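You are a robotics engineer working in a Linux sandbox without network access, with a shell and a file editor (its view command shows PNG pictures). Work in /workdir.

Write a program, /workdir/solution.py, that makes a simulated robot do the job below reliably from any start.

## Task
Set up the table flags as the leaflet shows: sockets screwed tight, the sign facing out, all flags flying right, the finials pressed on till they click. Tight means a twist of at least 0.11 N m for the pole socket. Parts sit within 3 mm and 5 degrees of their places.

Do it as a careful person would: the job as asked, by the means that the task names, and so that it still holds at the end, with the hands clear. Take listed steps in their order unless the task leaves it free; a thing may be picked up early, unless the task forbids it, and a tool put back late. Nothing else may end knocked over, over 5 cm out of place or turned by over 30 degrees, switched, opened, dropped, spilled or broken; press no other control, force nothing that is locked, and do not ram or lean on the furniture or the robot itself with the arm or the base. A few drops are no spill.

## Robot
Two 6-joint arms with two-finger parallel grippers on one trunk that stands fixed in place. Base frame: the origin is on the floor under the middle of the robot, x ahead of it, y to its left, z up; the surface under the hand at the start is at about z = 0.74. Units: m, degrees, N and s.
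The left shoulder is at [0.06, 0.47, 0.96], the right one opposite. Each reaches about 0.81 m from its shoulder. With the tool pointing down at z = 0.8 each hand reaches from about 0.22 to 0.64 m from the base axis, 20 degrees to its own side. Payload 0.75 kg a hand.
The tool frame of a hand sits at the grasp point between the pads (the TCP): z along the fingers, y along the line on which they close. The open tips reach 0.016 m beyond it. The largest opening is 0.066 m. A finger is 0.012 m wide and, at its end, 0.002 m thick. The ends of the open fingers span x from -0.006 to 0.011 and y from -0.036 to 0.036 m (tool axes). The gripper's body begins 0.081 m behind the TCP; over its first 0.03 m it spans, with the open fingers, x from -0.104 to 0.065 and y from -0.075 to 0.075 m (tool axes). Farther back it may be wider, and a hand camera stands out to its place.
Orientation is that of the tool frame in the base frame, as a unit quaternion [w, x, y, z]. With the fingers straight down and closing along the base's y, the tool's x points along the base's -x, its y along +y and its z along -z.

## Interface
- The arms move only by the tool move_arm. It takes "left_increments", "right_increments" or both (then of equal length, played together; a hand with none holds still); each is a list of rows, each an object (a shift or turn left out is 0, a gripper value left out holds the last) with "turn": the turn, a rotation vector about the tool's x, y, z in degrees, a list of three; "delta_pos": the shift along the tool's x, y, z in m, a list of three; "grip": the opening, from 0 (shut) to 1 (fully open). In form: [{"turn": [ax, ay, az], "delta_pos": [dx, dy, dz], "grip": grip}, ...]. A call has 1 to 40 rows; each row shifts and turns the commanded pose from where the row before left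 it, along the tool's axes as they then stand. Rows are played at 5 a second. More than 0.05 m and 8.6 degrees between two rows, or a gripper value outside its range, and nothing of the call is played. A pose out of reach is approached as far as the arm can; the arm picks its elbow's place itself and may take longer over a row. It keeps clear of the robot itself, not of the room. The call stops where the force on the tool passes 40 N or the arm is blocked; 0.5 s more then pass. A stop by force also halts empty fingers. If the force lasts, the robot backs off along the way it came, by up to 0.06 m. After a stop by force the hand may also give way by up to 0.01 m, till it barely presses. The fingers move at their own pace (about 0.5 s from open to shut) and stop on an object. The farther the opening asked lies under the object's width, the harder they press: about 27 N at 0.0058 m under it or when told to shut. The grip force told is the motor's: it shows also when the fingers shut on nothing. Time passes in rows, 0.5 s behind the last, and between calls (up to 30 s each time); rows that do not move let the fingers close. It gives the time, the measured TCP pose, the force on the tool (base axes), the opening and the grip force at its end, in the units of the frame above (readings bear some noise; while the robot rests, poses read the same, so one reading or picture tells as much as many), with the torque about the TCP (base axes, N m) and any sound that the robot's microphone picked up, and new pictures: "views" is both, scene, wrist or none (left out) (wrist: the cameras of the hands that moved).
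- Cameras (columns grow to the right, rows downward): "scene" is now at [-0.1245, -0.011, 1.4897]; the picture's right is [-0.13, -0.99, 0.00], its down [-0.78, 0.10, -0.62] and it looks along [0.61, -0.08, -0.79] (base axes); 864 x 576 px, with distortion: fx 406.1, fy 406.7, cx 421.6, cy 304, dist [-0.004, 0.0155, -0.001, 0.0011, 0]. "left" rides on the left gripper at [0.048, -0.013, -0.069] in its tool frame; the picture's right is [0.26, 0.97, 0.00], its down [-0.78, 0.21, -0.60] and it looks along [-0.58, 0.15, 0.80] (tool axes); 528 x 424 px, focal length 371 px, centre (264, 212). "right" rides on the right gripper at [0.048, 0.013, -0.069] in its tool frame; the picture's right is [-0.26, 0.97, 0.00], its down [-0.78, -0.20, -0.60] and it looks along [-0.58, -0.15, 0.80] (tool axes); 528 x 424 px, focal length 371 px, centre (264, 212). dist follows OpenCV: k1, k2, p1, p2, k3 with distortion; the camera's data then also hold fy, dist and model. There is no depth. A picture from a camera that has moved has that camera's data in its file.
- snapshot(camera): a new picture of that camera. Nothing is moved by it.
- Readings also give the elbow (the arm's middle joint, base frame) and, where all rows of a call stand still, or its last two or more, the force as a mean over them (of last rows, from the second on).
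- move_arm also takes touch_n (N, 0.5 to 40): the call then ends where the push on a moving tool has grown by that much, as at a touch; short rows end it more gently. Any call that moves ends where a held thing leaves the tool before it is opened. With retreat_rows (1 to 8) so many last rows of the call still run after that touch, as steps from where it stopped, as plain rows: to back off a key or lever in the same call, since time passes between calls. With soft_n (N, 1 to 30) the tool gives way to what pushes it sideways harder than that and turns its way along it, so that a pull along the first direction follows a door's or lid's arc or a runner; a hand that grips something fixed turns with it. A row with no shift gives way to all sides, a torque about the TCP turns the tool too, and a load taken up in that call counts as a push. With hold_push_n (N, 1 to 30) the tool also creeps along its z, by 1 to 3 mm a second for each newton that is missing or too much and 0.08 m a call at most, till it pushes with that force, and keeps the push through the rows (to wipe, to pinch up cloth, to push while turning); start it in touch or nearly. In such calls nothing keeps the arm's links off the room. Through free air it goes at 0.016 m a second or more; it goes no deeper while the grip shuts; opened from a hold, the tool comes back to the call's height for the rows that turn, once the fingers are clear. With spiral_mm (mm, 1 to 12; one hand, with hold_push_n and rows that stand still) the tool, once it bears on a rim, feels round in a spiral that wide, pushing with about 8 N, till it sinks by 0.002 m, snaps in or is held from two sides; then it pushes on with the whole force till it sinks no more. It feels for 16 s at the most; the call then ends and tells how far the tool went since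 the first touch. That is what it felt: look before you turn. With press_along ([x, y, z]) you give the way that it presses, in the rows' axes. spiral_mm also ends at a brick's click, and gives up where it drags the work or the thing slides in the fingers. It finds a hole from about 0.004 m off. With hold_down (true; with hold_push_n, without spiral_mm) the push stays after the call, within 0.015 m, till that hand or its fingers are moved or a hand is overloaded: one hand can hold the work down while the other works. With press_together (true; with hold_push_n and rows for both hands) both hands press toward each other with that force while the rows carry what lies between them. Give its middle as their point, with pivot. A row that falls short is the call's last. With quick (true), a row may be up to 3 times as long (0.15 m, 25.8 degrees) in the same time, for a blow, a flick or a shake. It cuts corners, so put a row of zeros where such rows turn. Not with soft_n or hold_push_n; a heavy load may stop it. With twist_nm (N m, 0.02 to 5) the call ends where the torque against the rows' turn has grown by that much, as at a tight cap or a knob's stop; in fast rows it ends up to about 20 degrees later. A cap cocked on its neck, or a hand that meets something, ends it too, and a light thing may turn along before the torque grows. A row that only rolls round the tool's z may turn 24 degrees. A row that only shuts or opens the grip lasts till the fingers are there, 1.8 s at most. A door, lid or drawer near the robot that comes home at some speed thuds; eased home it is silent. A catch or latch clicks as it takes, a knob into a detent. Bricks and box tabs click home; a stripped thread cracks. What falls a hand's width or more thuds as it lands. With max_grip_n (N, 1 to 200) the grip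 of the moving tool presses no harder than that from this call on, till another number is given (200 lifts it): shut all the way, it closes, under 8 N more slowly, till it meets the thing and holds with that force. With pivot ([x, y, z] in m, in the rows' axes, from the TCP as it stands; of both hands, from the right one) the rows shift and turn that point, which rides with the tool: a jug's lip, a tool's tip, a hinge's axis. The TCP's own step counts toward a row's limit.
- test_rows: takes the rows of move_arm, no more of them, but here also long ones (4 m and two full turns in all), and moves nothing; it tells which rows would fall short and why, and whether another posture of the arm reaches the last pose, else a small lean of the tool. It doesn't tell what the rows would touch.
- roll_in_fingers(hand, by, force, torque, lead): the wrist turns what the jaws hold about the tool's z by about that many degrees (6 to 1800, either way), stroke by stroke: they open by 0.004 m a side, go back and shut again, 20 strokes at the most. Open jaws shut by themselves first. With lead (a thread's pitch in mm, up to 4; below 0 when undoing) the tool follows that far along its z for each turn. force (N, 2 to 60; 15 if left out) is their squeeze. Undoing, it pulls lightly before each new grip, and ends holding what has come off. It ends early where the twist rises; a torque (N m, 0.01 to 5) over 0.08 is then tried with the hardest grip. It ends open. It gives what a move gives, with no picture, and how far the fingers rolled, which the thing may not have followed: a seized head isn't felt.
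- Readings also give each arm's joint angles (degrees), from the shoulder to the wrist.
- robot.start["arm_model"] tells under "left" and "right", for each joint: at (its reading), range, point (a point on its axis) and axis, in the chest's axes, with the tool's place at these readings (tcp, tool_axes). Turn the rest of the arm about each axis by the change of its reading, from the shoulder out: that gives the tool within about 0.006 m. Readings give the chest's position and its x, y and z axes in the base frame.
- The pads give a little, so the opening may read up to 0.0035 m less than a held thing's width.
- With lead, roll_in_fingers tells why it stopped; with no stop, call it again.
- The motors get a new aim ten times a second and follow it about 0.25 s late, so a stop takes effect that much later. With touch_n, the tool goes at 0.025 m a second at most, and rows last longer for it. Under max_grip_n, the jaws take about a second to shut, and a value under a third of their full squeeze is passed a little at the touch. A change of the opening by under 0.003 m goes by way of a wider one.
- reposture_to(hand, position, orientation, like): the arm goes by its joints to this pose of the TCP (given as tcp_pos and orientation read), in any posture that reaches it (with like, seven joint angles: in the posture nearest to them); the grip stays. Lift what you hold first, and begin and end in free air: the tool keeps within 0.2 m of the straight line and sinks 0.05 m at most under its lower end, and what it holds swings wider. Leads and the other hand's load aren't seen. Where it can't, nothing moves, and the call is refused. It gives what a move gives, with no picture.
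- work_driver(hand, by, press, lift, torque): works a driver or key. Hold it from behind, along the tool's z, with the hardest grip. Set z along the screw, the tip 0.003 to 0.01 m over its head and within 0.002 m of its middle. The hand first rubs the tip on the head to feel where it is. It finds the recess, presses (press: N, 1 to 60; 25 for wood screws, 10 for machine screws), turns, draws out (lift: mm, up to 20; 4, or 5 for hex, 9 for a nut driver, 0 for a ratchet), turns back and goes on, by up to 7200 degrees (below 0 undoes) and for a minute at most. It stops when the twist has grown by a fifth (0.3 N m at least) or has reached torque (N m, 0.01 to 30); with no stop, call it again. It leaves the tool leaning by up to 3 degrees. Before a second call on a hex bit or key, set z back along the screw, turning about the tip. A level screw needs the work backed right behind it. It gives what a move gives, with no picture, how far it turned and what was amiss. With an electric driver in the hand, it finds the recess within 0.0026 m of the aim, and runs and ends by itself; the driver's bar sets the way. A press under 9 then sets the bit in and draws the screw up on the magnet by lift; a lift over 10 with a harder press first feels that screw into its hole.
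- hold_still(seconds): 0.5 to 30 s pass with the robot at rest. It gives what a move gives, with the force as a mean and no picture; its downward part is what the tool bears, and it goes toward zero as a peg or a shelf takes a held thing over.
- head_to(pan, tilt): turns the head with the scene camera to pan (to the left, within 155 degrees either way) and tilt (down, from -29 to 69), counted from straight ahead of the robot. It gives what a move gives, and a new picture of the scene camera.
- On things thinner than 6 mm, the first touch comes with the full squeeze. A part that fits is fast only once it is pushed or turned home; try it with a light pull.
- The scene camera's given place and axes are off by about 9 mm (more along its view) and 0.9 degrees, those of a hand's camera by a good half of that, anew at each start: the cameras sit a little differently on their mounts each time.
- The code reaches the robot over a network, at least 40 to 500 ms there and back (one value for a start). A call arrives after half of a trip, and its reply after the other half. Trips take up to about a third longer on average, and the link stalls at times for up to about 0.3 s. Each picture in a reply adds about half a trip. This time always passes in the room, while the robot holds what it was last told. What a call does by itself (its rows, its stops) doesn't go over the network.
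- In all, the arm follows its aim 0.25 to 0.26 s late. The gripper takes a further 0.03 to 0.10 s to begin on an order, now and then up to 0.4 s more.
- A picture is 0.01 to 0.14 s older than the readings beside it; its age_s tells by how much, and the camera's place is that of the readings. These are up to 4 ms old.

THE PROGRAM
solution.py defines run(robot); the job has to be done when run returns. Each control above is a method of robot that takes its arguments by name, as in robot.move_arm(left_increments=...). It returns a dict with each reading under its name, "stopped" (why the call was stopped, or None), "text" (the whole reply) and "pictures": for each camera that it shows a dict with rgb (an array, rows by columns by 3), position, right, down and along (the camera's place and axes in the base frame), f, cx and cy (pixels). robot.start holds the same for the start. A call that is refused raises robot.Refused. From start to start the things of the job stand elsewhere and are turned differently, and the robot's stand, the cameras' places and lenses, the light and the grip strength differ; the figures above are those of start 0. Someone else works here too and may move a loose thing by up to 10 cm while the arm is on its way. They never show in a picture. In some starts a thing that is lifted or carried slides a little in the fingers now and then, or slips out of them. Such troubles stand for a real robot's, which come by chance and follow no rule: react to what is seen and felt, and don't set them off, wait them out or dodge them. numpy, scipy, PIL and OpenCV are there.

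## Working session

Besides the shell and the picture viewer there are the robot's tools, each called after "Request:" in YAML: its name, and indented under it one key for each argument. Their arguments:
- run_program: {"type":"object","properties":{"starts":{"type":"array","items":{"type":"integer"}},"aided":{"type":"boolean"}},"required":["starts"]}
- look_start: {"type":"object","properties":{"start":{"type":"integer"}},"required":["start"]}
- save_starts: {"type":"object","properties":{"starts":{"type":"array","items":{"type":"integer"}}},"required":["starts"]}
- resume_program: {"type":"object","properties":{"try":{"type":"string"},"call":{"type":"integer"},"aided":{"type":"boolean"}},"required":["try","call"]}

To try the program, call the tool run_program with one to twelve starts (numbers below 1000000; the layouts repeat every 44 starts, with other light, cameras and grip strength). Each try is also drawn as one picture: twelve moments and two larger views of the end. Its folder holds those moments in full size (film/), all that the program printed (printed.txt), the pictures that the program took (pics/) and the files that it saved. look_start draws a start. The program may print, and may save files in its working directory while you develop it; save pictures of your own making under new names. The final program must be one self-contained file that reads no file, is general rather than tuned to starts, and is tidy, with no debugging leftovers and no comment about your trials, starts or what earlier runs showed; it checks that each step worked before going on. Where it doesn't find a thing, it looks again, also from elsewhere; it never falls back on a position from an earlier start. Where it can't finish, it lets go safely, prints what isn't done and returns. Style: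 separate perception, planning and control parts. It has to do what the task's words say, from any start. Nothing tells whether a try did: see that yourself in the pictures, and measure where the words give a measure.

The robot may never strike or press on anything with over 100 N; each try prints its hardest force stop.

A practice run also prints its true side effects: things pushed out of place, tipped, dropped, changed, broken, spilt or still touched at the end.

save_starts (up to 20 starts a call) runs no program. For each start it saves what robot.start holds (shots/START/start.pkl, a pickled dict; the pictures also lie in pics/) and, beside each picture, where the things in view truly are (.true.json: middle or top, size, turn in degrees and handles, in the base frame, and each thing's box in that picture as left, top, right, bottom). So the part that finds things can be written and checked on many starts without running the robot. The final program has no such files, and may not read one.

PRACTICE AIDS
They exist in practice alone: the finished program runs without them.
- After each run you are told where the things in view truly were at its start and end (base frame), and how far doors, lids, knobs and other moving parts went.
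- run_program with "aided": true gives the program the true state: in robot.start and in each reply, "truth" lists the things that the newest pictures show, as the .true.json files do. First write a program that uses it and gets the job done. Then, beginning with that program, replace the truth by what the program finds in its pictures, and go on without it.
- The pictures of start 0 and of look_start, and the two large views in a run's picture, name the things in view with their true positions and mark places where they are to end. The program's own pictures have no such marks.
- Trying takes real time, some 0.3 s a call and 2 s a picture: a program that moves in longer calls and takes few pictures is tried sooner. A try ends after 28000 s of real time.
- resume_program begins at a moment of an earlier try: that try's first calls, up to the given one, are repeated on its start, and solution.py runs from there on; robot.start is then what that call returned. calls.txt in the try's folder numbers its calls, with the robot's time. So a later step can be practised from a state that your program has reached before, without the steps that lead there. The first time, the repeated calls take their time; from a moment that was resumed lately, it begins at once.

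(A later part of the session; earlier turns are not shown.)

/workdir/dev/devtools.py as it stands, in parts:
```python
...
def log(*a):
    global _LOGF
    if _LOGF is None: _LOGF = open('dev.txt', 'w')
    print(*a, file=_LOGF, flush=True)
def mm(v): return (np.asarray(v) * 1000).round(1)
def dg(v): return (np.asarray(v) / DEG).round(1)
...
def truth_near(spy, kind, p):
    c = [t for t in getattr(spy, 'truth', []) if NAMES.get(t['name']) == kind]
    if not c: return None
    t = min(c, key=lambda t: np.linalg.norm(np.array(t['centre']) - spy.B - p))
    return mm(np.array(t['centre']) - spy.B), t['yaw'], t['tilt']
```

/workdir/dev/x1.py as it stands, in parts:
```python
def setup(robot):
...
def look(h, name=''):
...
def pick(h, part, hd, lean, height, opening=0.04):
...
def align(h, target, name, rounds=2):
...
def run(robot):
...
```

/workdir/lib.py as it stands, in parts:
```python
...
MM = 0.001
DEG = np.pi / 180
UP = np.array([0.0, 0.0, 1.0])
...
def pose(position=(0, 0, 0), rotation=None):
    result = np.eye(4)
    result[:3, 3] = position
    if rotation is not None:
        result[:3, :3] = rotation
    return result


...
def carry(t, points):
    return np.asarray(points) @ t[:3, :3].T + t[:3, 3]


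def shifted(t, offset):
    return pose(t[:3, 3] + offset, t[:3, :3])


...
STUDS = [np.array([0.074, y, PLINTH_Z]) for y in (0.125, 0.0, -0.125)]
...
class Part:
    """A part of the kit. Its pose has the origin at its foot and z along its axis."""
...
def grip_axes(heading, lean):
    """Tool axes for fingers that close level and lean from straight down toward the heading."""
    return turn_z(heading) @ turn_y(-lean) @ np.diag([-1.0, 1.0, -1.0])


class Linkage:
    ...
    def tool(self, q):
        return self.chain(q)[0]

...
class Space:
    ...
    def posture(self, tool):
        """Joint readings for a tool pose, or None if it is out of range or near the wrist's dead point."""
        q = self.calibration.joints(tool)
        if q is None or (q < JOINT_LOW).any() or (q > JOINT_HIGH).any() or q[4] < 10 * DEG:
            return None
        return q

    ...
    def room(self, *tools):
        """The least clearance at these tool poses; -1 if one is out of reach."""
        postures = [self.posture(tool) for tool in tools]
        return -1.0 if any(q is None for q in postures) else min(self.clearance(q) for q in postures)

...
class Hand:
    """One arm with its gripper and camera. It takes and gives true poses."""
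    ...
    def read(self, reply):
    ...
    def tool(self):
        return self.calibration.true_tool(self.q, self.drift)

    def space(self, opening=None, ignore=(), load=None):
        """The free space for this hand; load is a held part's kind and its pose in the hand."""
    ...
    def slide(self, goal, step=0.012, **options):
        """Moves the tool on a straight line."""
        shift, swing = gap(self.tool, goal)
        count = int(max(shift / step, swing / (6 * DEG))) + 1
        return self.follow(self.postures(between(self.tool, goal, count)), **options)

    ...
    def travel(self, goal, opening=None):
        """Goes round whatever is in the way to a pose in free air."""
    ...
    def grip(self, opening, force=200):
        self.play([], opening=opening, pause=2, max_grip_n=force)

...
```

```bash
cd /workdir && cat dev/p2_perception.py
```

```text
# ======================================================================================
# Perception
# ======================================================================================

def yellowness(colour):
    return (colour[..., 0] + colour[..., 1] - 2 * colour[..., 2]) / (colour.sum(-1) + 30)


def lightness(colour):
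    return np.log(colour.sum(-1) + 30)


TONES = {
    'brass': lambda colour: 2 * yellowness(colour),
    'wood': lambda colour: 4 * yellowness(colour),
    'board': lambda colour: -6 * yellowness(colour),
    'bright': lightness,
    'dark': lambda colour: -lightness(colour),
}


def contrast(tone, inside, outside):
    """From 0 to 1: how much two colours look like a piece of this tone and its surround."""
    if tone == 'any':
        return np.clip(np.linalg.norm(inside - outside, axis=-1) / 35, 0, 1)
    return np.clip((TONES[tone](inside) - TONES[tone](outside)) / 0.35, 0, 1)


class View:
    """One picture. Its covers are the solids, in the camera's frame, that may hide things."""

    def __init__(self, picture):
        self.rgb = np.asarray(picture['rgb'])
        self.focal = np.array([picture['f'], picture.get('fy', picture['f'])])
        self.centre = np.array([picture['cx'], picture['cy']]) - 0.5
        if np.any(picture.get('dist', 0)):
            lens = np.array([[self.focal[0], 0, self.centre[0]], [0, self.focal[1], self.centre[1]], [0, 0, 1]])
            self.rgb = cv2.undistort(self.rgb, lens, np.asarray(picture['dist'], float))
        self.smooth = cv2.GaussianBlur(self.rgb.astype(np.float32), (0, 0), 0.7)
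        self.size = np.array(self.rgb.shape[1::-1])
        u, _, v = np.linalg.svd(np.c_[picture['right'], picture['down'], picture['along']])
        self.told = pose(picture['position'], u @ v)
        self.pose = self.told
        self.covers = []

    def pixels(self, points):
        return points[..., :2] / points[..., 2:] * self.focal + self.centre

    def colours(self, pixels):
        pixels = pixels.astype(np.float32)
        return cv2.remap(self.smooth, pixels[..., 0], pixels[..., 1], cv2.INTER_LINEAR,
                         borderMode=cv2.BORDER_REPLICATE)

    def on_level(self, pixels, z):
        """Where the rays through the pixels meet the level plane at height z."""
        flat = (np.asarray(pixels) - self.centre) / self.focal
        rays = np.concatenate([flat, np.ones(flat.shape[:-1] + (1,))], -1) @ self.pose[:3, :3].T
        return self.pose[:3, 3] + rays * ((z - self.pose[2, 3]) / np.minimum(rays[..., 2:], -1e-6))

    def hull(self, points, near=0.012):
        """The corners of a convex piece's silhouette, in the camera's frame."""
        front = points[:, 2] > near
        if not front.any():
            return points[:0]
        if not front.all():
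            a, b = points[front][:, None], points[~front][None]
            cut = a + (b - a) * (a[..., 2:] - near) / (a[..., 2:] - b[..., 2:])
            points = np.concatenate([points[front], cut.reshape(-1, 3)])
        return points[cv2.convexHull(self.pixels(points).astype(np.float32), returnPoints=False)[:, 0]]

    def hidden(self, points, margin=0.0008):
        result = np.zeros(len(points), bool)
        for cover in self.covers:
            slope = points @ cover.planes[:, :3].T
            crossing = (margin - cover.planes[:, 3]) / np.where(slope == 0, 1e-12, slope)
            enter = np.where(slope < 0, crossing, 0).max(1, initial=0)
            result |= enter < np.where(slope >= 0, crossing, 1).min(1, initial=1)
        return result

    def outline(self, solids, to_camera, step=3.0):
        """Visible points along the solids' joint silhouette: (tone, points, outward normals) for each."""
        hulls = [self.hull(carry(to_camera, solid.points)) for solid in solids]
        rims = []
        for corners in hulls:
            pixels = self.pixels(corners)
            sides = np.roll(pixels, -1, 0) - pixels
            lengths = np.linalg.norm(sides, axis=1) + 1e-9
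            rims.append((pixels, np.c_[sides[:, 1], -sides[:, 0]] / lengths[:, None], lengths))
        result = []
        for k, (corners, (_, normals, lengths)) in enumerate(zip(hulls, rims)):
            if len(corners) < 3:
                continue
            ends = np.r_[0, np.cumsum(lengths)]
            along = np.arange(step / 2, ends[-1], step)
            side = np.searchsorted(ends, along) - 1
            a, b = corners[side], np.roll(corners, -1, 0)[side]
            share = ((along - ends[side]) / lengths[side])[:, None]
            points = a + (b - a) * share * a[:, 2:] / (share * a[:, 2:] + (1 - share) * b[:, 2:])
            pixels = self.pixels(points)
            keep = ((pixels > 4) & (pixels < self.size - 5)).all(1) & (points[:, 2] > 0.02)
            points, pixels, normals = points[keep], pixels[keep], normals[side[keep]]
            keep = ~self.hidden(points)
            for j, (others, outward, _) in enumerate(rims):
                if j != k and len(others) >= 3:
                    keep &= ((pixels + normals) @ outward.T - (others * outward).sum(1)).max(1) > 0
            if keep.any():
                result.append((solids[k].tone, points[keep], normals[keep]))
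        return result

    def find_edges(self, tone, pixels, normals, reach):
        """For each outline point, the offset along its normal to the likeliest edge, and its weight."""
        steps = np.arange(-reach - 2, reach + 2.01, 0.5)
        line = pixels[:, None] + steps[:, None] * normals[:, None]
        aside = np.c_[-normals[:, 1], normals[:, 0]][:, None]
        colour = sum(self.colours(line + k * aside) for k in (-1, 0, 1)) / 3
        slope = np.linalg.norm(colour[:, 5:-3] - colour[:, 3:-5], axis=-1)
        peak = np.zeros(slope.shape, bool)
        peak[:, 1:-1] = (slope[:, 1:-1] >= slope[:, :-2]) & (slope[:, 1:-1] > slope[:, 2:])
        weight = peak * contrast(tone, colour[:, :-8], colour[:, 8:]) * slope / (slope + 6)
        steps = steps[4:-4]
        best = np.clip((weight * np.exp(-0.8 * (steps / reach) ** 2)).argmax(1), 1, len(steps) - 2)
        row = np.arange(len(pixels))
        before, at, after = (slope[row, best + k] for k in (-1, 0, 1))
        fine = np.clip(0.5 * (before - after) / (before - 2 * at + after - 1e-9), -1, 1)
        return steps[best] + 0.5 * fine, weight[row, best]

    def motion(self, points):
        """Pixel shift of each point for a twist in the camera's frame: n x 2 x 6."""
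        rows = np.zeros((len(points), 2, 3))
        rows[:, 0, 0], rows[:, 1, 1] = self.focal
        rows[:, :, 2] = -self.focal * points[:, :2] / points[:, 2:]
        rows /= points[:, 2, None, None]
        return np.concatenate([rows, np.cross(points[:, None], rows)], -1)


@dataclass
class Fit:
    """A fitted pose, its covariance in its own frame, and the share of the outline that edges bear out."""
    pose: np.ndarray
    covariance: np.ndarray
    support: float = 0.0
    points: int = 0
    score: float = -np.inf


@dataclass
class Sight:
    """Groups of solids seen in a view; to_camera takes the frame of the sought pose to the camera's."""
    view: View
    groups: list
    to_camera: np.ndarray

    def outlines(self, where, step=3.0):
        return [piece for solids in self.groups for piece in self.view.outline(solids, self.to_camera @ where, step)]


def emphasis(count):
    """Long outlines must not outvote short ones, since their errors are not independent."""
    return min(1.0, np.sqrt(50 / count))


def likely_poses(sight, guess, covariance, count):
    """Coarse search: shifts the outline over the picture as far as the covariance allows."""
    view, pieces = sight.view, sight.outlines(guess, step=6.0)
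    if not pieces:
        return [guess]
    root = np.linalg.cholesky(covariance)
    points = np.concatenate([piece[1] for piece in pieces])
    normals = np.concatenate([piece[2] for piece in pieces])
    shift = view.motion(points) @ adjoint(sight.to_camera @ guess) @ root
    across = np.einsum('ni,nij->nj', normals, shift)
    power, modes = np.linalg.eigh(across.T @ across / len(points))
    size = np.sqrt(np.maximum(power, 1e-9))
    axes = [np.linspace(-3, 3, 2 * min(int(s * 1.2), most) + 1) if s > 0.85 else [0.0]
            for s, most in zip(size[::-1], (16, 14, 3, 1))]
    trials = np.array(list(product(*axes))) @ modes[:, ::-1][:, :4].T
    trials = trials[np.linalg.norm(trials, axis=1) < 3.6]
    score, first = -0.3 * (trials ** 2).sum(1), 0
    for tone, part, outward in pieces:
        pick = np.unique(np.linspace(0, len(part) - 1, 40).astype(int))
        moved = view.pixels(part[pick]) + np.einsum('nij,kj->kni', shift[first + pick], trials)
        edge = contrast(tone, view.colours(moved - 2.5 * outward[pick]), view.colours(moved + 2.5 * outward[pick]))
        score += edge.mean(1) * len(part) * emphasis(2 * len(part))
        first += len(part)
    found = []
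    for _ in range(count):
        best = trials[score.argmax()]
        found.append(guess @ from_twist(root @ best))
        score[(((trials - best) @ modes * size) ** 2).sum(1) < 25] = -np.inf
        if not np.isfinite(score).any():
            break
    return found


def refine(sights, start, guess, covariance, reaches=(7, 5, 3.5, 2.5, 2.5)):
    """Pulls the outlines onto the pictures' edges."""
    prior, where = np.linalg.inv(covariance), start
    for reach in reaches:
        rows, offsets, weights, shares = [], [], [], []
        for sight in sights:
            to_camera = adjoint(sight.to_camera @ where)
            for tone, points, normals in sight.outlines(where):
                offset, weight = sight.view.find_edges(tone, sight.view.pixels(points), normals, reach)
                rows.append(np.einsum('ni,nij->nj', normals, sight.view.motion(points)) @ to_camera)
                offsets.append(offset)
                weights.append(weight)
                shares.append(np.full(len(points), emphasis(len(points))))
        if not rows:
            return Fit(guess, covariance)
        rows, offsets, weights, shares = map(np.concatenate, (rows, offsets, weights, shares))
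        away, step = to_twist(inverse(guess) @ where), np.zeros(6)
        for _ in range(4):
            left = offsets - rows @ step
            trust = weights * shares / (1 + (left / (0.3 * reach)) ** 2) ** 2 / (0.35 * reach) ** 2
            information = rows.T @ (rows * trust[:, None]) + prior
            step = np.linalg.solve(information, rows.T @ (trust * offsets) - prior @ away)
        where = where @ from_twist(step)
    agree = np.minimum(weights / 0.35, 1) * np.exp(-0.5 * (offsets - rows @ step) ** 2)
    score = agree @ shares - 0.5 * (away + step) @ prior @ (away + step)
    return Fit(where, np.linalg.inv(information), agree @ shares / shares.sum(), len(agree), score)


def fit_pose(sights, guess, covariance, tries=3):
    """The pose near the guess at which the solids best explain the pictures."""
    starts = likely_poses(sights[0], guess, covariance, tries)
    return max((refine(sights, start, guess, covariance) for start in starts), key=lambda fit: fit.score)
```

```bash
cd /workdir && cat dev/p3_planning.py
```

```text
# ======================================================================================
# Planning
# ======================================================================================

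JOINT_LOW = np.array([-170, -95, 20, -165, -100, -168]) * DEG
JOINT_HIGH = np.array([170, 67, 165, 165, 120, 168]) * DEG
JOINT_SLACK = np.array([0.30, 0.70, 0.50, 0.25, 0.25, 0.25]) * DEG
JOINT_STIFFNESS = np.array([50, 265, 227, 10, 37, 10.0])
UPPER_ARM, FOREARM, HAND_LENGTH = np.array([0.0596, 0, 0.3]), 0.3, 0.1997


def grip_axes(heading, lean):
    """Tool axes for fingers that close level and lean from straight down toward the heading."""
    return turn_z(heading) @ turn_y(-lean) @ np.diag([-1.0, 1.0, -1.0])


class Linkage:
    """The nominal kinematics of one arm in the robot's base frame."""

    def __init__(self, side):
        self.sign = -1 if side == 'left' else 1
        self.shoulder = np.array([0.06, -0.47 * self.sign, 0.96])

    def chain(self, q):
        """The tool's pose, a point on each joint's axis, and these axes."""
        waist = turn_z(self.sign * q[0])
        fore = waist @ turn_y(q[1] + q[2])
        rolled = fore @ turn_z(self.sign * q[3])
        tool = rolled @ turn_y(q[4]) @ turn_z(self.sign * q[5])
        elbow = self.shoulder + waist @ turn_y(q[1]) @ UPPER_ARM
        wrist = elbow + FOREARM * fore[:, 2]
        points = np.array([self.shoulder, self.shoulder, elbow, wrist, wrist, wrist])
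        axes = np.array([self.sign * UP, waist[:, 1], waist[:, 1], self.sign * fore[:, 2], rolled[:, 1],
                         self.sign * tool[:, 2]])
        return pose(wrist + HAND_LENGTH * tool[:, 2], tool), points, axes

    def tool(self, q):
        return self.chain(q)[0]

    def jacobian(self, q):
        """The tool's shift and turn, in base axes, for each joint's turn."""
        tool, points, axes = self.chain(q)
        return np.r_[np.cross(axes, tool[:3, 3] - points).T, axes.T]

    def levers(self, q):
        """Roughly, how hard the arm's weight turns each joint."""
        tool, points, axes = self.chain(q)
        middle = points[3] + 0.1 * tool[:3, 2]
        return np.cross(middle - points, -UP)[:, None].dot(axes.T)[np.arange(6), 0, np.arange(6)] / [1, .5, .3, .1, .1, 1]

    def joints(self, tool):
        """Joint angles for a tool pose, or None where the wrist is out of reach."""
        wrist = tool[:3, 3] - HAND_LENGTH * tool[:3, 2] - self.shoulder
        upper, crook = np.linalg.norm(UPPER_ARM), np.arctan2(UPPER_ARM[0], UPPER_ARM[2])
        cosine = (wrist @ wrist - upper ** 2 - FOREARM ** 2) / (2 * upper * FOREARM)
        if abs(cosine) > 1:
            return None
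        bend, waist = np.arccos(cosine), np.arctan2(wrist[1], wrist[0])
        rise = (np.arctan2(np.hypot(wrist[0], wrist[1]), wrist[2])
                - np.arctan2(FOREARM * np.sin(bend), upper + FOREARM * cosine))
        rest = (turn_z(waist) @ turn_y(rise + bend)).T @ tool[:3, :3]
        return np.array([self.sign * waist, rise - crook, bend + crook, self.sign * np.arctan2(rest[1, 2], rest[0, 2]),
                         np.arccos(np.clip(rest[2, 2], -1, 1)), self.sign * np.arctan2(rest[2, 1], -rest[2, 0])])


class Calibration:
    """Learns from the hand's pictures where the tool truly is for given joint readings.

    A Kalman filter over the base's place, the joints' zeros, their sag and play, and a
    remainder that holds only near the posture of the last picture.
    """
    BASE, ZERO, SAG, PLAY, REST = (slice(k, k + 6) for k in range(0, 30, 6))
    REST_SPREAD = spread(1.0, 0.35)
    PICTURE_SPREAD = spread(0.35, 0.15)

    def __init__(self, linkage, base):
        self.linkage, self.base = linkage, base
        self.state = np.zeros(30)
        deviations = np.r_[[0.010] * 3, [0.006, 0.006, 0.012], np.array([1.2, 1.2, 1.5, 2.5, 2.5, 2.5]) * DEG,
                           np.array([0, 0.5, 0.5, 0.5, 0.5, 0]) * DEG, np.array([0.1, 0.1, 0.1, 0.3, 0.3, 0.3]) * DEG]
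        self.covariance = np.diag(np.r_[deviations ** 2, np.diag(self.REST_SPREAD)])
        self.anchor = np.zeros(6)

    def _nearness(self, q):
        return np.exp(-0.5 * np.sum(((q - self.anchor) / ([0.3] * 3 + [0.7] * 3)) ** 2))

    def _bend(self, state, q, drift):
        return state[self.ZERO] + state[self.SAG] * self.linkage.levers(q) + state[self.PLAY] * drift

    def true_tool(self, q, drift, state=None):
        state = self.state if state is None else state
        return (from_twist(state[self.BASE]) @ self.base @ self.linkage.tool(q + self._bend(state, q, drift))
                @ from_twist(state[self.REST] * self._nearness(q)))

    def joints(self, tool, drift=0.0):
        """The joint readings at which the tool truly has this pose, or None."""
        goal = inverse(from_twist(self.state[self.BASE]) @ self.base) @ tool
        q = self.linkage.joints(goal)
        for _ in range(2):
            if q is None:
                return None
            true = self.linkage.joints(goal @ from_twist(-self.state[self.REST] * self._nearness(q)))
            q = None if true is None else true - self._bend(self.state, q, drift)
        return q

    def predict(self, q, drift):
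        """Moves the remainder to this posture; gives the tool's pose and its covariance."""
        fade = np.ones(30)
        fade[self.REST] = self._nearness(q)
        self.state *= fade
        self.covariance *= np.outer(fade, fade)
        self.covariance[self.REST, self.REST] += (1 - fade[-1] ** 2) * self.REST_SPREAD
        self.anchor = q
        tool = self.true_tool(q, drift)
        self.effect = np.array([to_twist(inverse(tool) @ self.true_tool(q, drift, self.state + 1e-5 * axis))
                                for axis in np.eye(30)]).T / 1e-5
        return tool, self.effect @ self.covariance @ self.effect.T + self.PICTURE_SPREAD

    def correct(self, error, before, after):
        """Takes in that a picture moved the predicted pose by error and shrank its covariance."""
        gain = self.covariance @ self.effect.T @ np.linalg.inv(before)
        self.state += gain @ error
        self.covariance -= gain @ (before - after) @ gain.T


def between(start, goal, count):
    """Poses on the straight way from start to goal, without the start."""
    swing = Rotation.from_matrix(goal[:3, :3] @ start[:3, :3].T).as_rotvec()
    return [pose(start[:3, 3] + share * (goal[:3, 3] - start[:3, 3]), turn(share * swing) @ start[:3, :3])
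            for share in np.arange(1, count + 1) / count]


def gap(a, b):
    """Distance and angle between two poses."""
    twist = to_twist(inverse(a) @ b)
    return np.linalg.norm(twist[:3]), np.linalg.norm(twist[3:])


def hand_beads(opening):
    finger = FINGER_BEADS + [0, opening / 2, 0, 0]
    return np.r_[finger, finger * [1, -1, 1, 1], BODY_BEADS]


class Space:
    """Tells which postures and ways are free for one arm, with its hand and load as given."""

    def __init__(self, calibration, moving, obstacles):
        self.calibration, self.moving, self.obstacles = calibration, moving, obstacles

    def posture(self, tool):
        """Joint readings for a tool pose, or None if it is out of range or near the wrist's dead point."""
        q = self.calibration.joints(tool)
        if q is None or (q < JOINT_LOW).any() or (q > JOINT_HIGH).any() or q[4] < 10 * DEG:
            return None
        return q

    def spheres(self, q):
        tool = self.calibration.true_tool(q, 0.0)
        nominal, joints, _ = self.calibration.linkage.chain(q)
        elbow, wrist = carry(tool @ inverse(nominal), joints[2:4])
        return np.r_[carry_beads(tool, self.moving), np.c_[np.linspace(wrist, elbow, 7), np.full(7, 0.035)]]

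    def clearance(self, q):
        spheres = self.spheres(q)
        centres, radii = spheres[:, :3], spheres[:, 3:]
        beyond = np.maximum(FURNITURE[:, 0] - centres[:, None], centres[:, None] - FURNITURE[:, 1])
        to_boxes = np.linalg.norm(np.maximum(beyond, 0), axis=-1) + np.minimum(beyond.max(-1), 0)
        to_beads = cdist(centres, self.obstacles[:, :3]) - self.obstacles[:, 3]
        return min((to_boxes - radii).min(), (to_beads - radii).min())

    def room(self, *tools):
        """The least clearance at these tool poses; -1 if one is out of reach."""
        postures = [self.posture(tool) for tool in tools]
        return -1.0 if any(q is None for q in postures) else min(self.clearance(q) for q in postures)

    def steps(self, start, goal, length, angle):
        """Evenly spaced postures from start to goal, without the start."""
        linkage = self.calibration.linkage
        sweep = [linkage.tool(q) for q in np.linspace(start, goal, 7)]
        shift, swing = 6 * np.max([gap(a, b) for a, b in zip(sweep, sweep[1:])], axis=0)
        count = int(max(shift / length, swing / angle, np.abs(goal - start).max() / (1.5 * angle))) + 1
        return list(np.linspace(start, goal, count + 1)[1:])

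    def route(self, start, goal, margin=0.02):
        """Postures to pass on the way from start to goal, the goal included, or None."""
        ends = [(self.calibration.true_tool(q, 0.0), self.clearance(q)) for q in (start, goal)]
        known = {}

        def free(a, b):
            key = (a.tobytes(), b.tobytes())
            if key not in known:
                known[key] = all(self.clearance(q) > needed(q) for q in self.steps(a, b, 0.012, 5 * DEG))
            return known[key]

        def needed(q):
            place = self.calibration.true_tool(q, 0.0)[:3, 3]
            return min([margin] + [0.7 * room - 0.001 + 0.1 * np.linalg.norm(place - tool[:3, 3]) for tool, room in ends])

        def lifted(tool):
            back = unit((carry(self.calibration.base, self.calibration.linkage.shoulder) - tool[:3, 3]) * [1, 1, 0])
            offsets = [rise * UP + pull * back for rise in (0, 0.05, 0.1, 0.17, 0.25) for pull in (0, 0.07, 0.15)]
            postures = [self.posture(shifted(tool, offset)) for offset in offsets[1:]]
            return [[]] + [[q] for q in postures if q is not None]

        ways = [[start] + a + b + [goal] for a in lifted(ends[0][0]) for b in lifted(ends[1][0])]
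        for way in sorted(ways, key=lambda way: len(way) * 0.1 + np.abs(np.diff(way, axis=0))[:, :3].sum()):
            if all(free(a, b) for a, b in zip(way, way[1:])):
                return way[1:]
        return None
```

```bash
cd /workdir && cat dev/p4_control.py dev/devtools.py dev/x1.py
```

```text
# ======================================================================================
# Control
# ======================================================================================

class Setback(Exception):
    """A step did not work out; the job may try it again."""


class Hand:
    """One arm with its gripper and camera. It takes and gives true poses."""

    def __init__(self, robot, side, base, parts):
        self.robot, self.side, self.parts = robot, side, parts
        self.linkage = Linkage(side)
        self.calibration = Calibration(self.linkage, base)
        self.other = None
        self.load, self.in_hand = None, None
        self.lead, self.drift = np.zeros(6), np.zeros(6)
        self.read(robot.start)
        self.mount = inverse(self.told) @ View(robot.start['pictures'][side]).told

    def read(self, reply):
        self.reply = reply
        w, x, y, z = reply[self.side + '_orientation']
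        self.told = pose(reply[self.side + '_tcp_pos'], Rotation.from_quat([x, y, z, w]).as_matrix())
        angles = np.delete(reply[self.side + '_joint angles'], 2) * DEG
        miss = self.told[:3, 3] - self.linkage.tool(angles)[:3, 3]
        self.q = angles + np.linalg.lstsq(self.linkage.jacobian(angles)[:3], miss, rcond=0.05)[0]
        self.opening = reply[self.side + '_opening']
        self.force = np.array(reply[self.side + '_ft_force'])

    @property
    def tool(self):
        return self.calibration.true_tool(self.q, self.drift)

    def space(self, opening=None, ignore=(), load=None):
        """The free space for this hand; load is a held part's kind and its pose in the hand."""
        moving = hand_beads(self.opening if opening is None else opening)
        if load is None and self.load:
            load = self.load.kind, self.in_hand
        if load:
            moving = np.r_[moving, carry_beads(load[1], BEADS[load[0]])]
        obstacles = [carry_beads(part.pose, BEADS[part.kind]) for part in self.parts
                     if part is not self.load and part not in ignore]
        if self.other not in ignore:
            obstacles.append(Space(self.other.calibration, hand_beads(self.other.opening), None).spheres(self.other.q))
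        return Space(self.calibration, moving, np.concatenate([FIXED_BEADS] + obstacles))

    # ---- moving ----

    def play(self, aims, opening=None, pause=0, **options):
        """Sends the arm through these joint aims, one row each. False if the robot stopped it."""
        rows, last, before = [], self.linkage.tool(self.q + self.lead), self.q
        for aim in aims:
            step = to_twist(inverse(last) @ self.linkage.tool(aim))
            pieces = int(max(np.linalg.norm(step[:3]) / 0.048, np.linalg.norm(step[3:]) / (8.4 * DEG))) + 1
            for now in between(last, self.linkage.tool(aim), pieces):
                step = to_twist(inverse(last) @ now)
                rows.append({'delta_pos': step[:3].tolist(), 'turn': (step[3:] / DEG).tolist()})
                last = now
        rows += [{} for _ in range(pause)]
        if opening is not None:
            rows[0]['grip'] = float(np.clip(opening / FULL_OPENING, 0, 1))
        final = aims[-1] if len(aims) else self.q + self.lead
        for first in range(0, len(rows), 40):
            self.read(self.robot.move_arm(**{self.side + '_increments': rows[first:first + 40]}, **options))
            if self.reply['stopped']:
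                final = self.q
                break
        self.lead = final - self.q
        self.drift = np.clip(self.drift + (self.q - before) / (0.4 * DEG), -1, 1)
        if self.load:
            self.load.pose = self.tool @ self.in_hand
        return not self.reply['stopped']

    def follow(self, path, **options):
        """Goes through joint readings, aiming each joint ahead by what its friction holds it back."""
        lead = np.clip(self.lead, -1.3 * JOINT_SLACK, 1.3 * JOINT_SLACK)
        aims, last, start = [], self.q, self.q
        for q in path:
            wanted = np.sign(q - last) * JOINT_SLACK
            change = np.where(wanted * (wanted - lead) > 0, wanted - lead, 0)
            lead = lead + change * np.minimum(np.abs(q - last) / (0.15 * DEG), 1)
            aims.append(q + lead)
            last = q
        if not self.play(aims, **options):
            return False
        slid = (np.abs(self.q - start) > 1.0 * DEG) & (np.abs(lead) >= 0.99 * JOINT_SLACK)
        self.lead = np.where(slid, np.sign(lead) * JOINT_SLACK, self.lead)
        return True

    def postures(self, tools):
        """Joint readings for a run of tool poses."""
        path, drift, last = [], self.drift, self.q
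        for tool in tools:
            q = self.calibration.joints(tool, drift)
            if q is None or np.abs(q - last).max() > 40 * DEG:
                raise Setback(f'the {self.side} arm cannot follow a straight way')
            drift = np.clip(drift + (q - last) / (0.4 * DEG), -1, 1)
            path.append(q)
            last = q
        return path

    def slide(self, goal, step=0.012, **options):
        """Moves the tool on a straight line."""
        shift, swing = gap(self.tool, goal)
        count = int(max(shift / step, swing / (6 * DEG))) + 1
        return self.follow(self.postures(between(self.tool, goal, count)), **options)

    def settle(self, goal, point=(0, 0, 0), tolerance=0.0007, rounds=6, weights=(1, 1, 1)):
        """Corrects the tool's pose till a point that rides with it is at its place."""
        for _ in range(rounds):
            miss = (carry(goal, point) - carry(self.tool, point)) * weights
            if np.linalg.norm(miss) < tolerance and gap(self.tool, goal)[1] < 1.2 * DEG:
                return True
            self.slide(goal)
        return False

    def travel(self, goal, opening=None):
        """Goes round whatever is in the way to a pose in free air."""
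        space = self.space(max(self.opening, opening or 0))
        target = space.posture(goal)
        way = None if target is None else space.route(self.q, target) or space.route(self.q, target, margin=0.006)
        if way is None:
            raise Setback(f'the {self.side} hand has no free way')
        for q in way:
            if not self.follow(space.steps(self.q, q, 0.03, 7.5 * DEG), opening=opening):
                raise Setback(f'the {self.side} hand was stopped on its way: {self.reply["stopped"]}')

    def grip(self, opening, force=200):
        self.play([], opening=opening, pause=2, max_grip_n=force)

    # ---- looking ----

    def picture(self):
        """A picture from the hand at rest, with the fingers as its covers."""
        self.play([], pause=1, views='wrist')
        view = View(self.reply['pictures'][self.side])
        view.covers = [solid.at(inverse(self.mount))
                       for solid in fingers(self.opening) + fingers(self.opening, KNUCKLE)]
        view.pose = self.tool @ self.mount
        return view

    def find_mount(self):
        """Measures the camera's place on the hand from the fingers in its pictures."""
        sights = []
        for opening in (0.046, FULL_OPENING):
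            self.grip(opening)
            view = self.picture()
            view.covers = []
            sights.insert(0, Sight(view, [[finger] for finger in fingers(self.opening)], inverse(self.mount)))
        doubt = adjoint(self.mount) @ spread(np.array([3.5, 3.5, 6]), 0.35) @ adjoint(self.mount).T
        fit = fit_pose(sights, np.eye(4), doubt, tries=6)
        if fit.support > 0.45:
            self.mount = inverse(fit.pose) @ self.mount
        return fit

    def landmarks(self):
        fitted = [part for part in self.parts if part.fitted]
        groups = [BOARD, PLINTH, SLOT_RIM] + [[solid] for solid in WOODWORK]
        for stud in STUDS:
            if not any(np.linalg.norm(part.foot - stud) < 0.02 for part in self.parts):
                groups.append([STUD[0].at(pose(stud))])
        return groups + [part.solids() for part in fitted if part.kind == 'socket']

    def look(self):
        """A picture whose pose is fixed by the board, the plinth and what else stands fast."""
        view = self.picture()
        tool, before = self.calibration.predict(self.q, self.drift)
        covers = view.covers
        if self.load:
            view.covers = covers + [solid.at(inverse(self.mount) @ self.in_hand) for solid in SHAPES[self.load.kind]]
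        fit = fit_pose([Sight(view, self.landmarks(), inverse(self.mount))], inverse(tool),
                       adjoint(tool) @ before @ adjoint(tool).T)
        view.covers, view.fit, view.doubt = covers, fit, before
        if fit.support > 0.35 and fit.points > 40:
            back = adjoint(inverse(tool))
            view.doubt = back @ fit.covariance @ back.T
            self.calibration.correct(to_twist(inverse(tool) @ inverse(fit.pose)), before, view.doubt)
            tool = inverse(fit.pose)
        view.pose = tool @ self.mount
        return view


# ---------------- development only ----------------
import os, pickle, time
np.set_printoptions(precision=4, suppress=True, linewidth=200)
_LOGF = None
def log(*a):
    global _LOGF
    if _LOGF is None: _LOGF = open('dev.txt', 'w')
    print(*a, file=_LOGF, flush=True)
def mm(v): return (np.asarray(v) * 1000).round(1)
def dg(v): return (np.asarray(v) / DEG).round(1)
_N = [0]
def show(view, items=(), name=''):
    im = cv2.resize(view.rgb, None, fx=2, fy=2, interpolation=cv2.INTER_CUBIC)
    for groups, M, col in items:
        for g in groups:
            for _, pts, _ in view.outline(g, M, 4):
                for u in view.pixels(pts): cv2.circle(im, (int(u[0] * 2 + 1), int(u[1] * 2 + 1)), 1, col, -1)
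    _N[0] += 1
    os.makedirs('dbg', exist_ok=True)
    if view.size[0] < 600: im = im[::-1, ::-1].copy()
    cv2.putText(im, f'{_N[0]} {name}', (10, 30), 0, 1, (255, 255, 0), 2)
    cv2.imwrite(f'dbg/{_N[0]:03d}_{name}.jpg', im[..., ::-1], [cv2.IMWRITE_JPEG_QUALITY, 88])
def extra(r):
    return ' | '.join(l for l in r['text'].split('\n') if l and not l.startswith(('time_s', 'left_', 'right_', 'chest', 'head pan', 'left joints allow', 'right joints allow', 'pictures')))
class Spy:
    def __init__(self, robot): self._r = robot; self.calls = 0; self.last = robot.start; self.B = None
    def __getattr__(self, n):
        f = getattr(self._r, n)
        if not callable(f) or isinstance(f, type): return f
        def g(**k):
            r = f(**k); self.calls += 1; self.last = r
            if 'truth' in r and r.get('pictures'): self.truth = r['truth']
            e = extra(r)
            if e: log(f'   [call {self.calls} t={r.get("time_s")}] {e[:300]}')
            return r
        return g
NAMES = {'pole socket': 'socket', 'ball finial': 'finial', 'flag pole': 'pole', 'welcome sign': 'sign', 'teal flag': 'flag', 'orange flag': 'flag', 'purple flag': 'flag'}
def truth_near(spy, kind, p):
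    c = [t for t in getattr(spy, 'truth', []) if NAMES.get(t['name']) == kind]
    if not c: return None
    t = min(c, key=lambda t: np.linalg.norm(np.array(t['centre']) - spy.B - p))
    return mm(np.array(t['centre']) - spy.B), t['yaw'], t['tilt']
def setup(robot):
    robot = Spy(robot)
    T = robot.start['truth']
    B = robot.B = np.array([t for t in T if t['name'] == 'flag board'][0]['centre']) * [1, 1, 0]
    parts = []
    for t in T:
        k = NAMES.get(t['name'])
        if k:
            p = np.array(t['centre']) - B; p[2] = t['foot_top_z'][0]
            if k == 'flag': p[1] = -0.265
            parts.append(Part(k, pose(p), t['name'].split()[0]))
    L, R = (Hand(robot, s, pose(-B), parts) for s in ('left', 'right'))
    L.other, R.other = R, L
    for h in (L, R):
        h.home = pose(np.array([0.30, -0.40 * h.linkage.sign, 1.08]) - B, grip_axes(h.linkage.sign * 0.3, 0))
        h.travel(h.home)
        m = h.mount; f = h.find_mount(); log(h.side, 'mount', f.support, f.points, mm(to_twist(inverse(m) @ h.mount)[:3]), dg(to_twist(inverse(m) @ h.mount)[3:]), mm(np.sqrt(np.diag(f.covariance))[:3]))
    return robot, parts, L, R
def look(h, name=''):
    t0 = h.tool; v = h.look(); e = to_twist(inverse(t0) @ v.pose @ inverse(h.mount))
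    log(h.side[0], 'look', _N[0] + 1, name, 'sup %.2f n %d' % (v.fit.support, v.fit.points), 'innov', mm(e[:3]), dg(e[3:]), 'sd', mm(np.sqrt(np.diag(v.doubt))[:3]), 'tcp', mm(h.tool[:3, 3]))
    items = [(h.landmarks(), inverse(v.pose), (255, 0, 0))]
    if h.load:
        f = fit_pose([Sight(v, [SHAPES[h.load.kind]], inverse(h.mount))], h.in_hand, spread(np.array([2, 2, 2.5]), np.array([4, 4, 1])))
        log('   held sup %.2f n %d' % (f.support, f.points), 'in hand', mm(f.pose[:3, 3]), f.pose[:3, 2], 'sd', mm(np.sqrt(np.diag(f.covariance))[:3]), dg(np.sqrt(np.diag(f.covariance))[3:]))
        h.in_hand = f.pose; h.load.pose = h.tool @ h.in_hand; c = (h.load.foot + h.load.top) / 2
        log('   centre', mm(c), 'tilt', dg(angle_between(h.load.axis, UP)), 'truth', truth_near(h.robot, h.load.kind, c))
        items.append(([SHAPES[h.load.kind]], inverse(h.mount) @ h.in_hand, (0, 255, 0)))
    show(v, items, name)
    return v
def heading(h, p):
    d = p - carry(h.calibration.base, h.linkage.shoulder); return np.arctan2(d[1], d[0])
def pick(h, part, hd, lean, height, opening=0.04):
    A = grip_axes(hd, lean)
    g = lambda: pose(part.foot + height * UP - A @ [0.003, 0, 0.004], A)
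    h.travel(g() @ pose([0, 0, -0.045]), opening)
    v = look(h, 'pre')
    f = fit_pose([Sight(v, [SHAPES[part.kind]], inverse(v.pose))], part.pose, spread(np.array([3, 3, 1]), 0.5))
    log('   part', f.support, mm(f.pose[:3, 3] - part.foot)); part.pose = f.pose
    h.slide(g()); h.settle(g(), tolerance=0.001)
    h.grip(0); h.load = part; h.in_hand = inverse(h.tool) @ part.pose
    log('grip', h.opening, h.reply[h.side + '_finger_force'], mm(h.in_hand[:3, 3]))
def align(h, target, name, rounds=2):
    for k in range(rounds):
        cur = h.tool @ h.in_hand
        goal = pose(target, turn_between(cur[:3, 2], UP) @ cur[:3, :3]) @ inverse(h.in_hand)
        n = h.robot.calls
        ok = h.settle(goal, h.in_hand[:3, 3], weights=(1, 1, .4), rounds=8)
        log('settle', ok, h.robot.calls - n, mm(h.load.foot - target))
        if k < rounds - 1: look(h, name)
    return goal
def run(robot):
    robot, parts, L, R = setup(robot)
    S = STUDS[0]
    for lean, d, dh in ((0, .15, 0), (25, .1, .5), (10, .08, -.5)):
        L.travel(pose(S + [-.02, 0, d], grip_axes(heading(L, S) + dh, lean * DEG))); look(L, 'cal')
    part = [p for p in parts if p.kind == 'socket'][0]
    lean = 30 * DEG
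    pick(L, part, heading(L, part.foot), lean, 0.030)
    L.slide(shifted(L.tool, 0.04 * UP)); look(L, 'lifted')
    A = grip_axes(heading(L, S), lean)
    L.travel(pose(S + 0.03 * UP - A @ L.in_hand[:3, 3], A)); look(L, 'hover')
    align(L, S + 0.02 * UP, 'hover'); look(L, 'hover')
    goal = align(L, S + 0.013 * UP, 'near'); look(L, 'near')
    for dz in (4, 8, 12, 16, 20):
        L.slide(shifted(goal, -dz * MM * UP)); log('down', dz, mm(L.load.foot - S), L.force); look(L, 'down')
    L.grip(0.03); L.load = None
    look(L, 'open'); log(truth_near(robot, 'socket', S))
    L.slide(L.tool @ pose([0, 0, -.04])); look(L, 'open'); log(truth_near(robot, 'socket', S), robot.calls)
```

```bash
cd /workdir && cat runs/010_start7/dev.txt; cat runs/010_start7/printed.txt | tail -20; ls runs/010_start7 runs/010_start7/dbg; cat shots/7/pics/*scene*.true.json | head -c 3500
```

```text
left mount 0.9003032326877147 609 [ 5.  -2.7  3.9] [ 0.1 -0.   0.3] [0.  0.  0.1]
right mount 0.7079521346166477 702 [ 5.7  1.1 -2.3] [ 0.1 -0.5 -0.1] [0.  0.  0.1]
l look 1 cal sup 0.76 n 527 innov [-1.4 -2.2 -1.7] [ 1.  -1.  -2.9] sd [0.4 0.5 0.6] tcp [ 52.6 122.9 918.2]
l look 2 cal sup 0.89 n 394 innov [-1.   0.   1.3] [-0.2 -0.5 -0.2] sd [0.2 0.5 1. ] tcp [ 56.  125.  870.8]
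l look 3 cal sup 0.79 n 585 innov [ 0.1 -1.3 -0.9] [ 0.3  0.1 -0. ] sd [0.1 0.1 0.3] tcp [ 53.5 124.1 851.8]
Traceback (most recent call last):
  File "solution.py", line 953, in run
    pick(L, part, heading(L, part.foot), lean, 0.030)
    ~~~~^^^^^^^^^^^^^^^^^^^^^^^^^^^^^^^^^^^^^^^^^^^^^
  File "solution.py", line 930, in pick
    h.travel(g() @ pose([0, 0, -0.045]), opening)
    ~~~~~~~~^^^^^^^^^^^^^^^^^^^^^^^^^^^^^^^^^^^^^
  File "solution.py", line 793, in travel
    raise Setback(f'the {self.side} hand has no free way')
<run_path>.Setback: the left hand has no free way
runs/010_start7:
calls.txt
dbg
dev.txt
film
film.png
pics
printed.txt
solution.py

runs/010_start7/dbg:
001_cal.jpg
002_cal.jpg
003_cal.jpg
{"time_s": 0.0, "things": [{"name": "flag pole", "centre": [0.488, 0.23, 0.839], "size": [0.014, 0.014, 0.18], "yaw": -90.0, "tilt": 0, "foot_top_z": [0.749, 0.929], "box": [236, 190, 267, 242]}, {"name": "teal flag", "centre": [0.338, -0.317, 0.784], "size": [0.119, 0.014, 0.07], "yaw": -90.0, "tilt": 0, "foot_top_z": [0.749, 0.819], "box": [487, 240, 546, 269]}, {"name": "flag pole", "centre": [0.488, 0.292, 0.839], "size": [0.014, 0.014, 0.18], "yaw": -90.0, "tilt": 0, "foot_top_z": [0.749, 0.929], "box": [203, 195, 239, 247]}, {"name": "orange flag", "centre": [0.488, -0.317, 0.784], "size": [0.119, 0.014, 0.07], "yaw": -90.0, "tilt": 0, "foot_top_z": [0.749, 0.819], "box": [471, 190, 523, 220]}, {"name": "flag pole", "centre": [0.488, 0.354, 0.839], "size": [0.014, 0.014, 0.18], "yaw": -90.0, "tilt": 0, "foot_top_z": [0.749, 0.929], "box": [169, 199, 211, 251]}, {"name": "purple flag", "centre": [0.413, -0.317, 0.784], "size": [0.119, 0.014, 0.07], "yaw": -90.0, "tilt": 0, "foot_top_z": [0.749, 0.819], "box": [478, 214, 534, 244]}, {"name": "welcome sign", "centre":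 [0.303, -0.08, 0.766], "size": [0.12, 0.004, 0.034], "yaw": -90.0, "tilt": 0, "foot_top_z": [0.749, 0.783], "box": [385, 280, 441, 298]}, {"name": "pole socket", "centre": [0.389, 0.208, 0.77], "size": [0.028, 0.027, 0.042], "yaw": -34.0, "tilt": 0, "foot_top_z": [0.749, 0.791], "box": [269, 268, 286, 287]}, {"name": "ball finial", "centre": [0.299, 0.206, 0.763], "size": [0.017, 0.017, 0.029], "yaw": -172.0, "tilt": 0, "foot_top_z": [0.749, 0.778], "box": [274, 308, 285, 320]}, {"name": "pole socket", "centre": [0.429, 0.273, 0.77], "size": [0.028, 0.027, 0.042], "yaw": -104.0, "tilt": 0, "foot_top_z": [0.749, 0.791], "box": [238, 258, 257, 277]}, {"name": "ball finial", "centre": [0.253, 0.255, 0.763], "size": [0.017, 0.017, 0.029], "yaw": -18.0, "tilt": 0, "foot_top_z": [0.749, 0.778], "box": [249, 333, 261, 344]}, {"name": "pole socket", "centre": [0.354, 0.387, 0.77], "size": [0.028, 0.027, 0.042], "yaw": -91.0, "tilt": 0, "foot_top_z": [0.749, 0.791], "box": [180, 295, 202, 315]}, {"name": "ball finial", "centre": [0.264, 0.334, 0.763], "size": [0.017, 0.017, 0.029], "yaw": 109.0, "tilt": 0, "foot_top_z": [0.749, 0.778], "box": [209, 334, 222, 346]}, {"name": "flag board", "centre": [0.388, 0.0, 0.759], "size": [0.82, 0.32, 0.039], "yaw": -90.0, "tilt": 0, "foot_top_z": [0.74, 0.779], "box": [178, 195, 568, 368]}, {"name": "flag plinth", "centre": [0.448, 0.0, 0.765], "size": [0.32, 0.085, 0.032], "yaw": -90.0, "tilt": 0, "foot_top_z": [0.749, 0.781], "box": [297, 218, 439, 272]}]}
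```

View /workdir/start0/pics/000_scene.png

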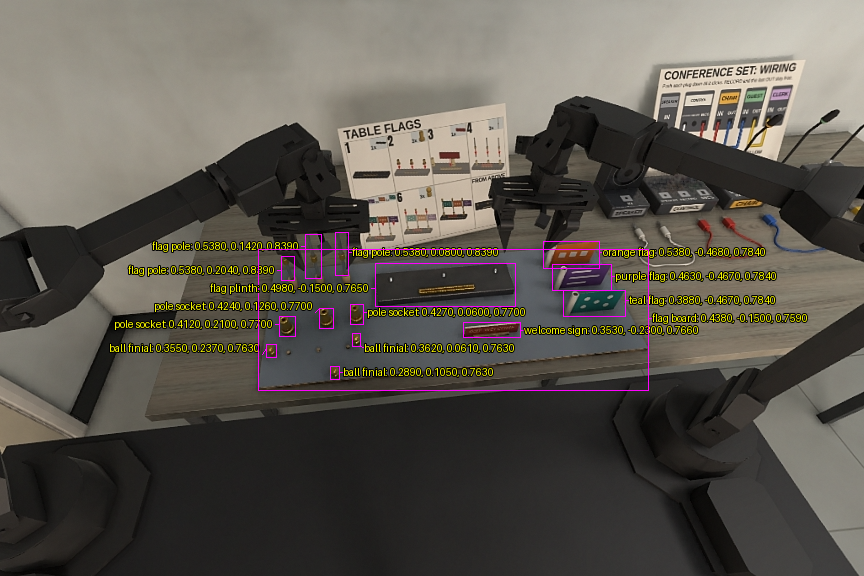

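```bash
cd /workdir && cat > off.py <<'EOF'
from lib import *
import pickle, json
np.set_printoptions(precision=3, suppress=True, linewidth=200)
NAMES = {'pole socket': 'socket', 'ball finial': 'finial', 'flag pole': 'pole', 'welcome sign': 'sign', 'teal flag': 'flag', 'orange flag': 'flag', 'purple flag': 'flag'}
class FR: pass
def load(n):
    r = FR(); r.start = pickle.load(open(f'/workdir/shots/{n}/start.pkl','rb'))
    T = json.load(open(f'/workdir/shots/{n}/pics/000_scene.true.json'))['things']
    B = np.array([t for t in T if t['name'] == 'flag board'][0]['centre']) * [1, 1, 0]
    parts = []
    for t in T:
        k = NAMES.get(t['name'])
        if k:
            p = np.array(t['centre']) - B; p[2] = t['foot_top_z'][0]
            if k == 'flag': p[1] = -0.265
            parts.append(Part(k, pose(p), t['name'].split()[0]))
    L, R = (Hand(r, s, pose(-B), parts) for s in ('left', 'right'))
    L.other, R.other = R, L
    return r, B, parts, L, R, T
def heading(h, p):
    d = p - carry(h.calibration.base, h.linkage.shoulder); return np.arctan2(d[1], d[0])
EOF
ls shots/7/pics; cat > t.py <<'EOF'
from off import *
r,B,parts,L,R,T=load(7)
part=[p for p in parts if p.kind=='socket'][0]
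print(part.foot)
for lean in (0,15,30,45):
  for dh in (-40,-20,0,20,40):
    A=grip_axes(heading(L,part.foot)+dh*DEG,lean*DEG)
    g=pose(part.foot+0.03*UP-A@[0.003,0,0.004],A)
    sp=L.space(0.04,ignore=[part])
    q=sp.posture(g@pose([0,0,-.045]))
    print(lean,dh,sp.room(g),sp.room(g@pose([0,0,-.045])), None if q is None else q/DEG)
EOF
python3 t.py
```

```text
000_left.json
000_left.png
000_left.true.json
000_right.json
000_right.png
000_right.true.json
000_scene.json
000_scene.png
000_scene.true.json
[0.001 0.208 0.749]
0 -40 0.016291800987500122 0.01619597858041973 [ 38.793  25.201 101.281  -0.     53.518 -39.739]
0 -20 0.01899999999999991 0.021260320110314927 [ 38.671  25.279 101.144  -0.     53.577 -19.861]
0 0 0.01900000000000002 0.0381137958431112 [ 38.532  25.306 101.096  -0.     53.598   0.   ]
0 20 0.018841894140099232 0.021841430069825248 [ 38.393  25.279 101.144  -0.     53.577  19.861]
0 40 -0.009779611128375356 -0.003740012630696586 [ 38.271  25.201 101.281  -0.     53.518  39.739]
15 -40 0.018237317209277463 0.02459047528859468 [ 32.493  19.256 113.473  17.591  38.058 -59.062]
15 -20 0.018237317209277352 0.04356263949829611 [ 35.216  17.551 116.359  10.919  32.74  -31.82 ]
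15 0 0.018237317209277352 0.049927731004337915 [ 38.532  16.949 117.37    0.     30.682  -0.   ]
15 20 0.018237317209277352 0.04488630534028855 [ 41.849  17.551 116.359 -10.919  32.74   31.82 ]
15 40 0.018237317209277463 0.038163965175432205 [ 44.571  19.256 113.473 -17.591  38.058  59.062]
30 -40 0.018071796769724483 0.02831122151001692 [ 25.085  17.457 123.325  51.73   30.77  -96.877]
30 -20 0.01807179676972426 0.04178538628334634 [ 30.787  13.954 129.461  55.358  16.435 -78.724]
30 0 -1.0 -1.0 None
30 20 0.018071796769724372 0.05684414835788205 [ 46.277  13.954 129.461 -55.358  16.435  78.724]
30 40 0.018071796769724483 0.05596789524378063 [ 51.979  17.457 123.325 -51.73   30.77   96.877]
45 -40 0.00728588086514753 0.025763382332298107 [  17.303   20.86   130.041   85.71    38.43  -136.699]
45 -20 0.017089461337808642 0.03686687435584533 [  25.529   16.402  139.56   123.357   27.459 -151.238]
45 0 -1.0 -1.0 None
45 20 0.013556403529612444 0.04304084414699912 [  51.535   16.402  139.56  -123.357   27.459  151.238]
45 40 0.010419613207760225 0.050168393013754795 [ 59.761  20.86  130.041 -85.71   38.43  136.699]
```

```bash
cd /workdir && python3 - <<'EOF'
s=open('dev/x1.py').read()
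i=s.index('def run(robot):')
open('dev/xbase.py','w').write(s[:i])
open('dev/x2.py','w').write('''def run(robot):
    robot, parts, L, R = setup(robot)
    S = STUDS[0]
    for lean, d, dh in ((0, .15, 0), (10, .08, -.5)):
        L.travel(pose(S + [-.02, 0, d], grip_axes(heading(L, S) + dh, lean * DEG))); look(L, 'cal')
    part = [p for p in parts if p.kind == 'socket'][0]
    lean = 0 * DEG
    pick(L, part, heading(L, part.foot), lean, 0.030)
    L.slide(shifted(L.tool, 0.04 * UP)); look(L, 'lifted')
    A = grip_axes(heading(L, S), lean)
    L.travel(pose(S + 0.03 * UP - A @ L.in_hand[:3, 3], A)); look(L, 'hover')
    align(L, S + 0.02 * UP, 'hover'); look(L, 'hover')
    goal = align(L, S + 0.013 * UP, 'near'); look(L, 'near')
    for dz in (4, 8, 12):
        L.slide(shifted(goal, -dz * MM * UP)); log('down', dz, mm(L.load.foot - S), L.force); look(L, 'down')
    L.load = None
    for k in range(8):
        r = robot.roll_in_fingers(hand='left', by=180, force=15, torque=0.07, lead=1.5); L.read(r); L.lead[:] = 0
        log('rolled', mm(L.tool[:3, 3]), dg(L.q), L.opening, r['left_ft_torque'], L.force)
        look(L, 'rolled'); log(truth_near(robot, 'socket', S))
    L.grip(0.04)
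    L.slide(L.tool @ pose([0, 0, -.04])); look(L, 'open'); log(truth_near(robot, 'socket', S), robot.calls)
''')
EOF
cat > build.sh <<'EOF'
#!/bin/bash
# build.sh [devtail...]: joins the parts into solution.py
cd /workdir; cat dev/p[0-8]_*.py > lib.py
if [ -n "$1" ]; then cat lib.py dev/devtools.py "$@" > solution.py; else cp lib.py solution.py; fi
python3 -c "import ast;ast.parse(open('solution.py').read())"
EOF
./build.sh dev/xbase.py dev/x2.py
```

```text
(no output)
```

Request:
run_program:
  starts: [7]
  aided: true

```text
start 7: the program ran to its end; ended at 250 s after 70 calls; force stops 0; side effects: none; picture: runs/011_start7/film.png
truly, at the start (base frame, m): flag pole middle [0.488, 0.23, 0.839], turned -90.0 degrees; teal flag middle [0.338, -0.317, 0.784], turned -90.0 degrees; flag pole middle [0.488, 0.292, 0.839], turned -90.0 degrees; orange flag middle [0.488, -0.317, 0.784], turned -90.0 degrees; flag pole middle [0.488, 0.354, 0.839], turned -90.0 degrees; purple flag middle [0.413, -0.317, 0.784], turned -90.0 degrees; welcome sign middle [0.303, -0.08, 0.766], turned -90.0 degrees; pole socket middle [0.389, 0.208, 0.77], turned -34.0 degrees; ball finial middle [0.299, 0.206, 0.763], turned -172.0 degrees; pole socket middle [0.429, 0.273, 0.77], turned -104.0 degrees; ball finial middle [0.253, 0.255, 0.763], turned -18.0 degrees; pole socket middle [0.354, 0.387, 0.77], turned -91.0 degrees; ball finial middle [0.264, 0.334, 0.763], turned 109.0 degrees; flag board middle [0.388, 0.0, 0.759], turned -90.0 degrees; flag plinth middle [0.448, 0.0, 0.765], turned -90.0 degrees
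truly, at the end (base frame, m): flag pole middle [0.488, 0.23, 0.839], turned -90.0 degrees; teal flag middle [0.338, -0.318, 0.784], turned -90.0 degrees; flag pole middle [0.488, 0.292, 0.839], turned -90.0 degrees; orange flag middle [0.488, -0.318, 0.784], turned -90.0 degrees; flag pole middle [0.488, 0.354, 0.839], turned -90.0 degrees; purple flag middle [0.413, -0.318, 0.784], turned -90.0 degrees; welcome sign middle [0.303, -0.08, 0.766], turned -90.0 degrees; pole socket middle [0.462, 0.125, 0.795], turned -81.0 degrees; ball finial middle [0.299, 0.206, 0.763], turned -172.0 degrees; pole socket middle [0.429, 0.273, 0.77], turned -104.0 degrees; ball finial middle [0.253, 0.255, 0.763], turned -18.0 degrees; pole socket middle [0.354, 0.387, 0.77], turned -91.0 degrees; ball finial middle [0.264, 0.334, 0.763], turned 109.0 degrees; flag plinth middle [0.448, 0.0, 0.765], turned -90.0 degrees; flag board middle [0.388, 0.0, 0.759], turned -90.0 degrees; flag leaflet middle [0.715, 0.039, 0.873], turned -77.0 degrees
```

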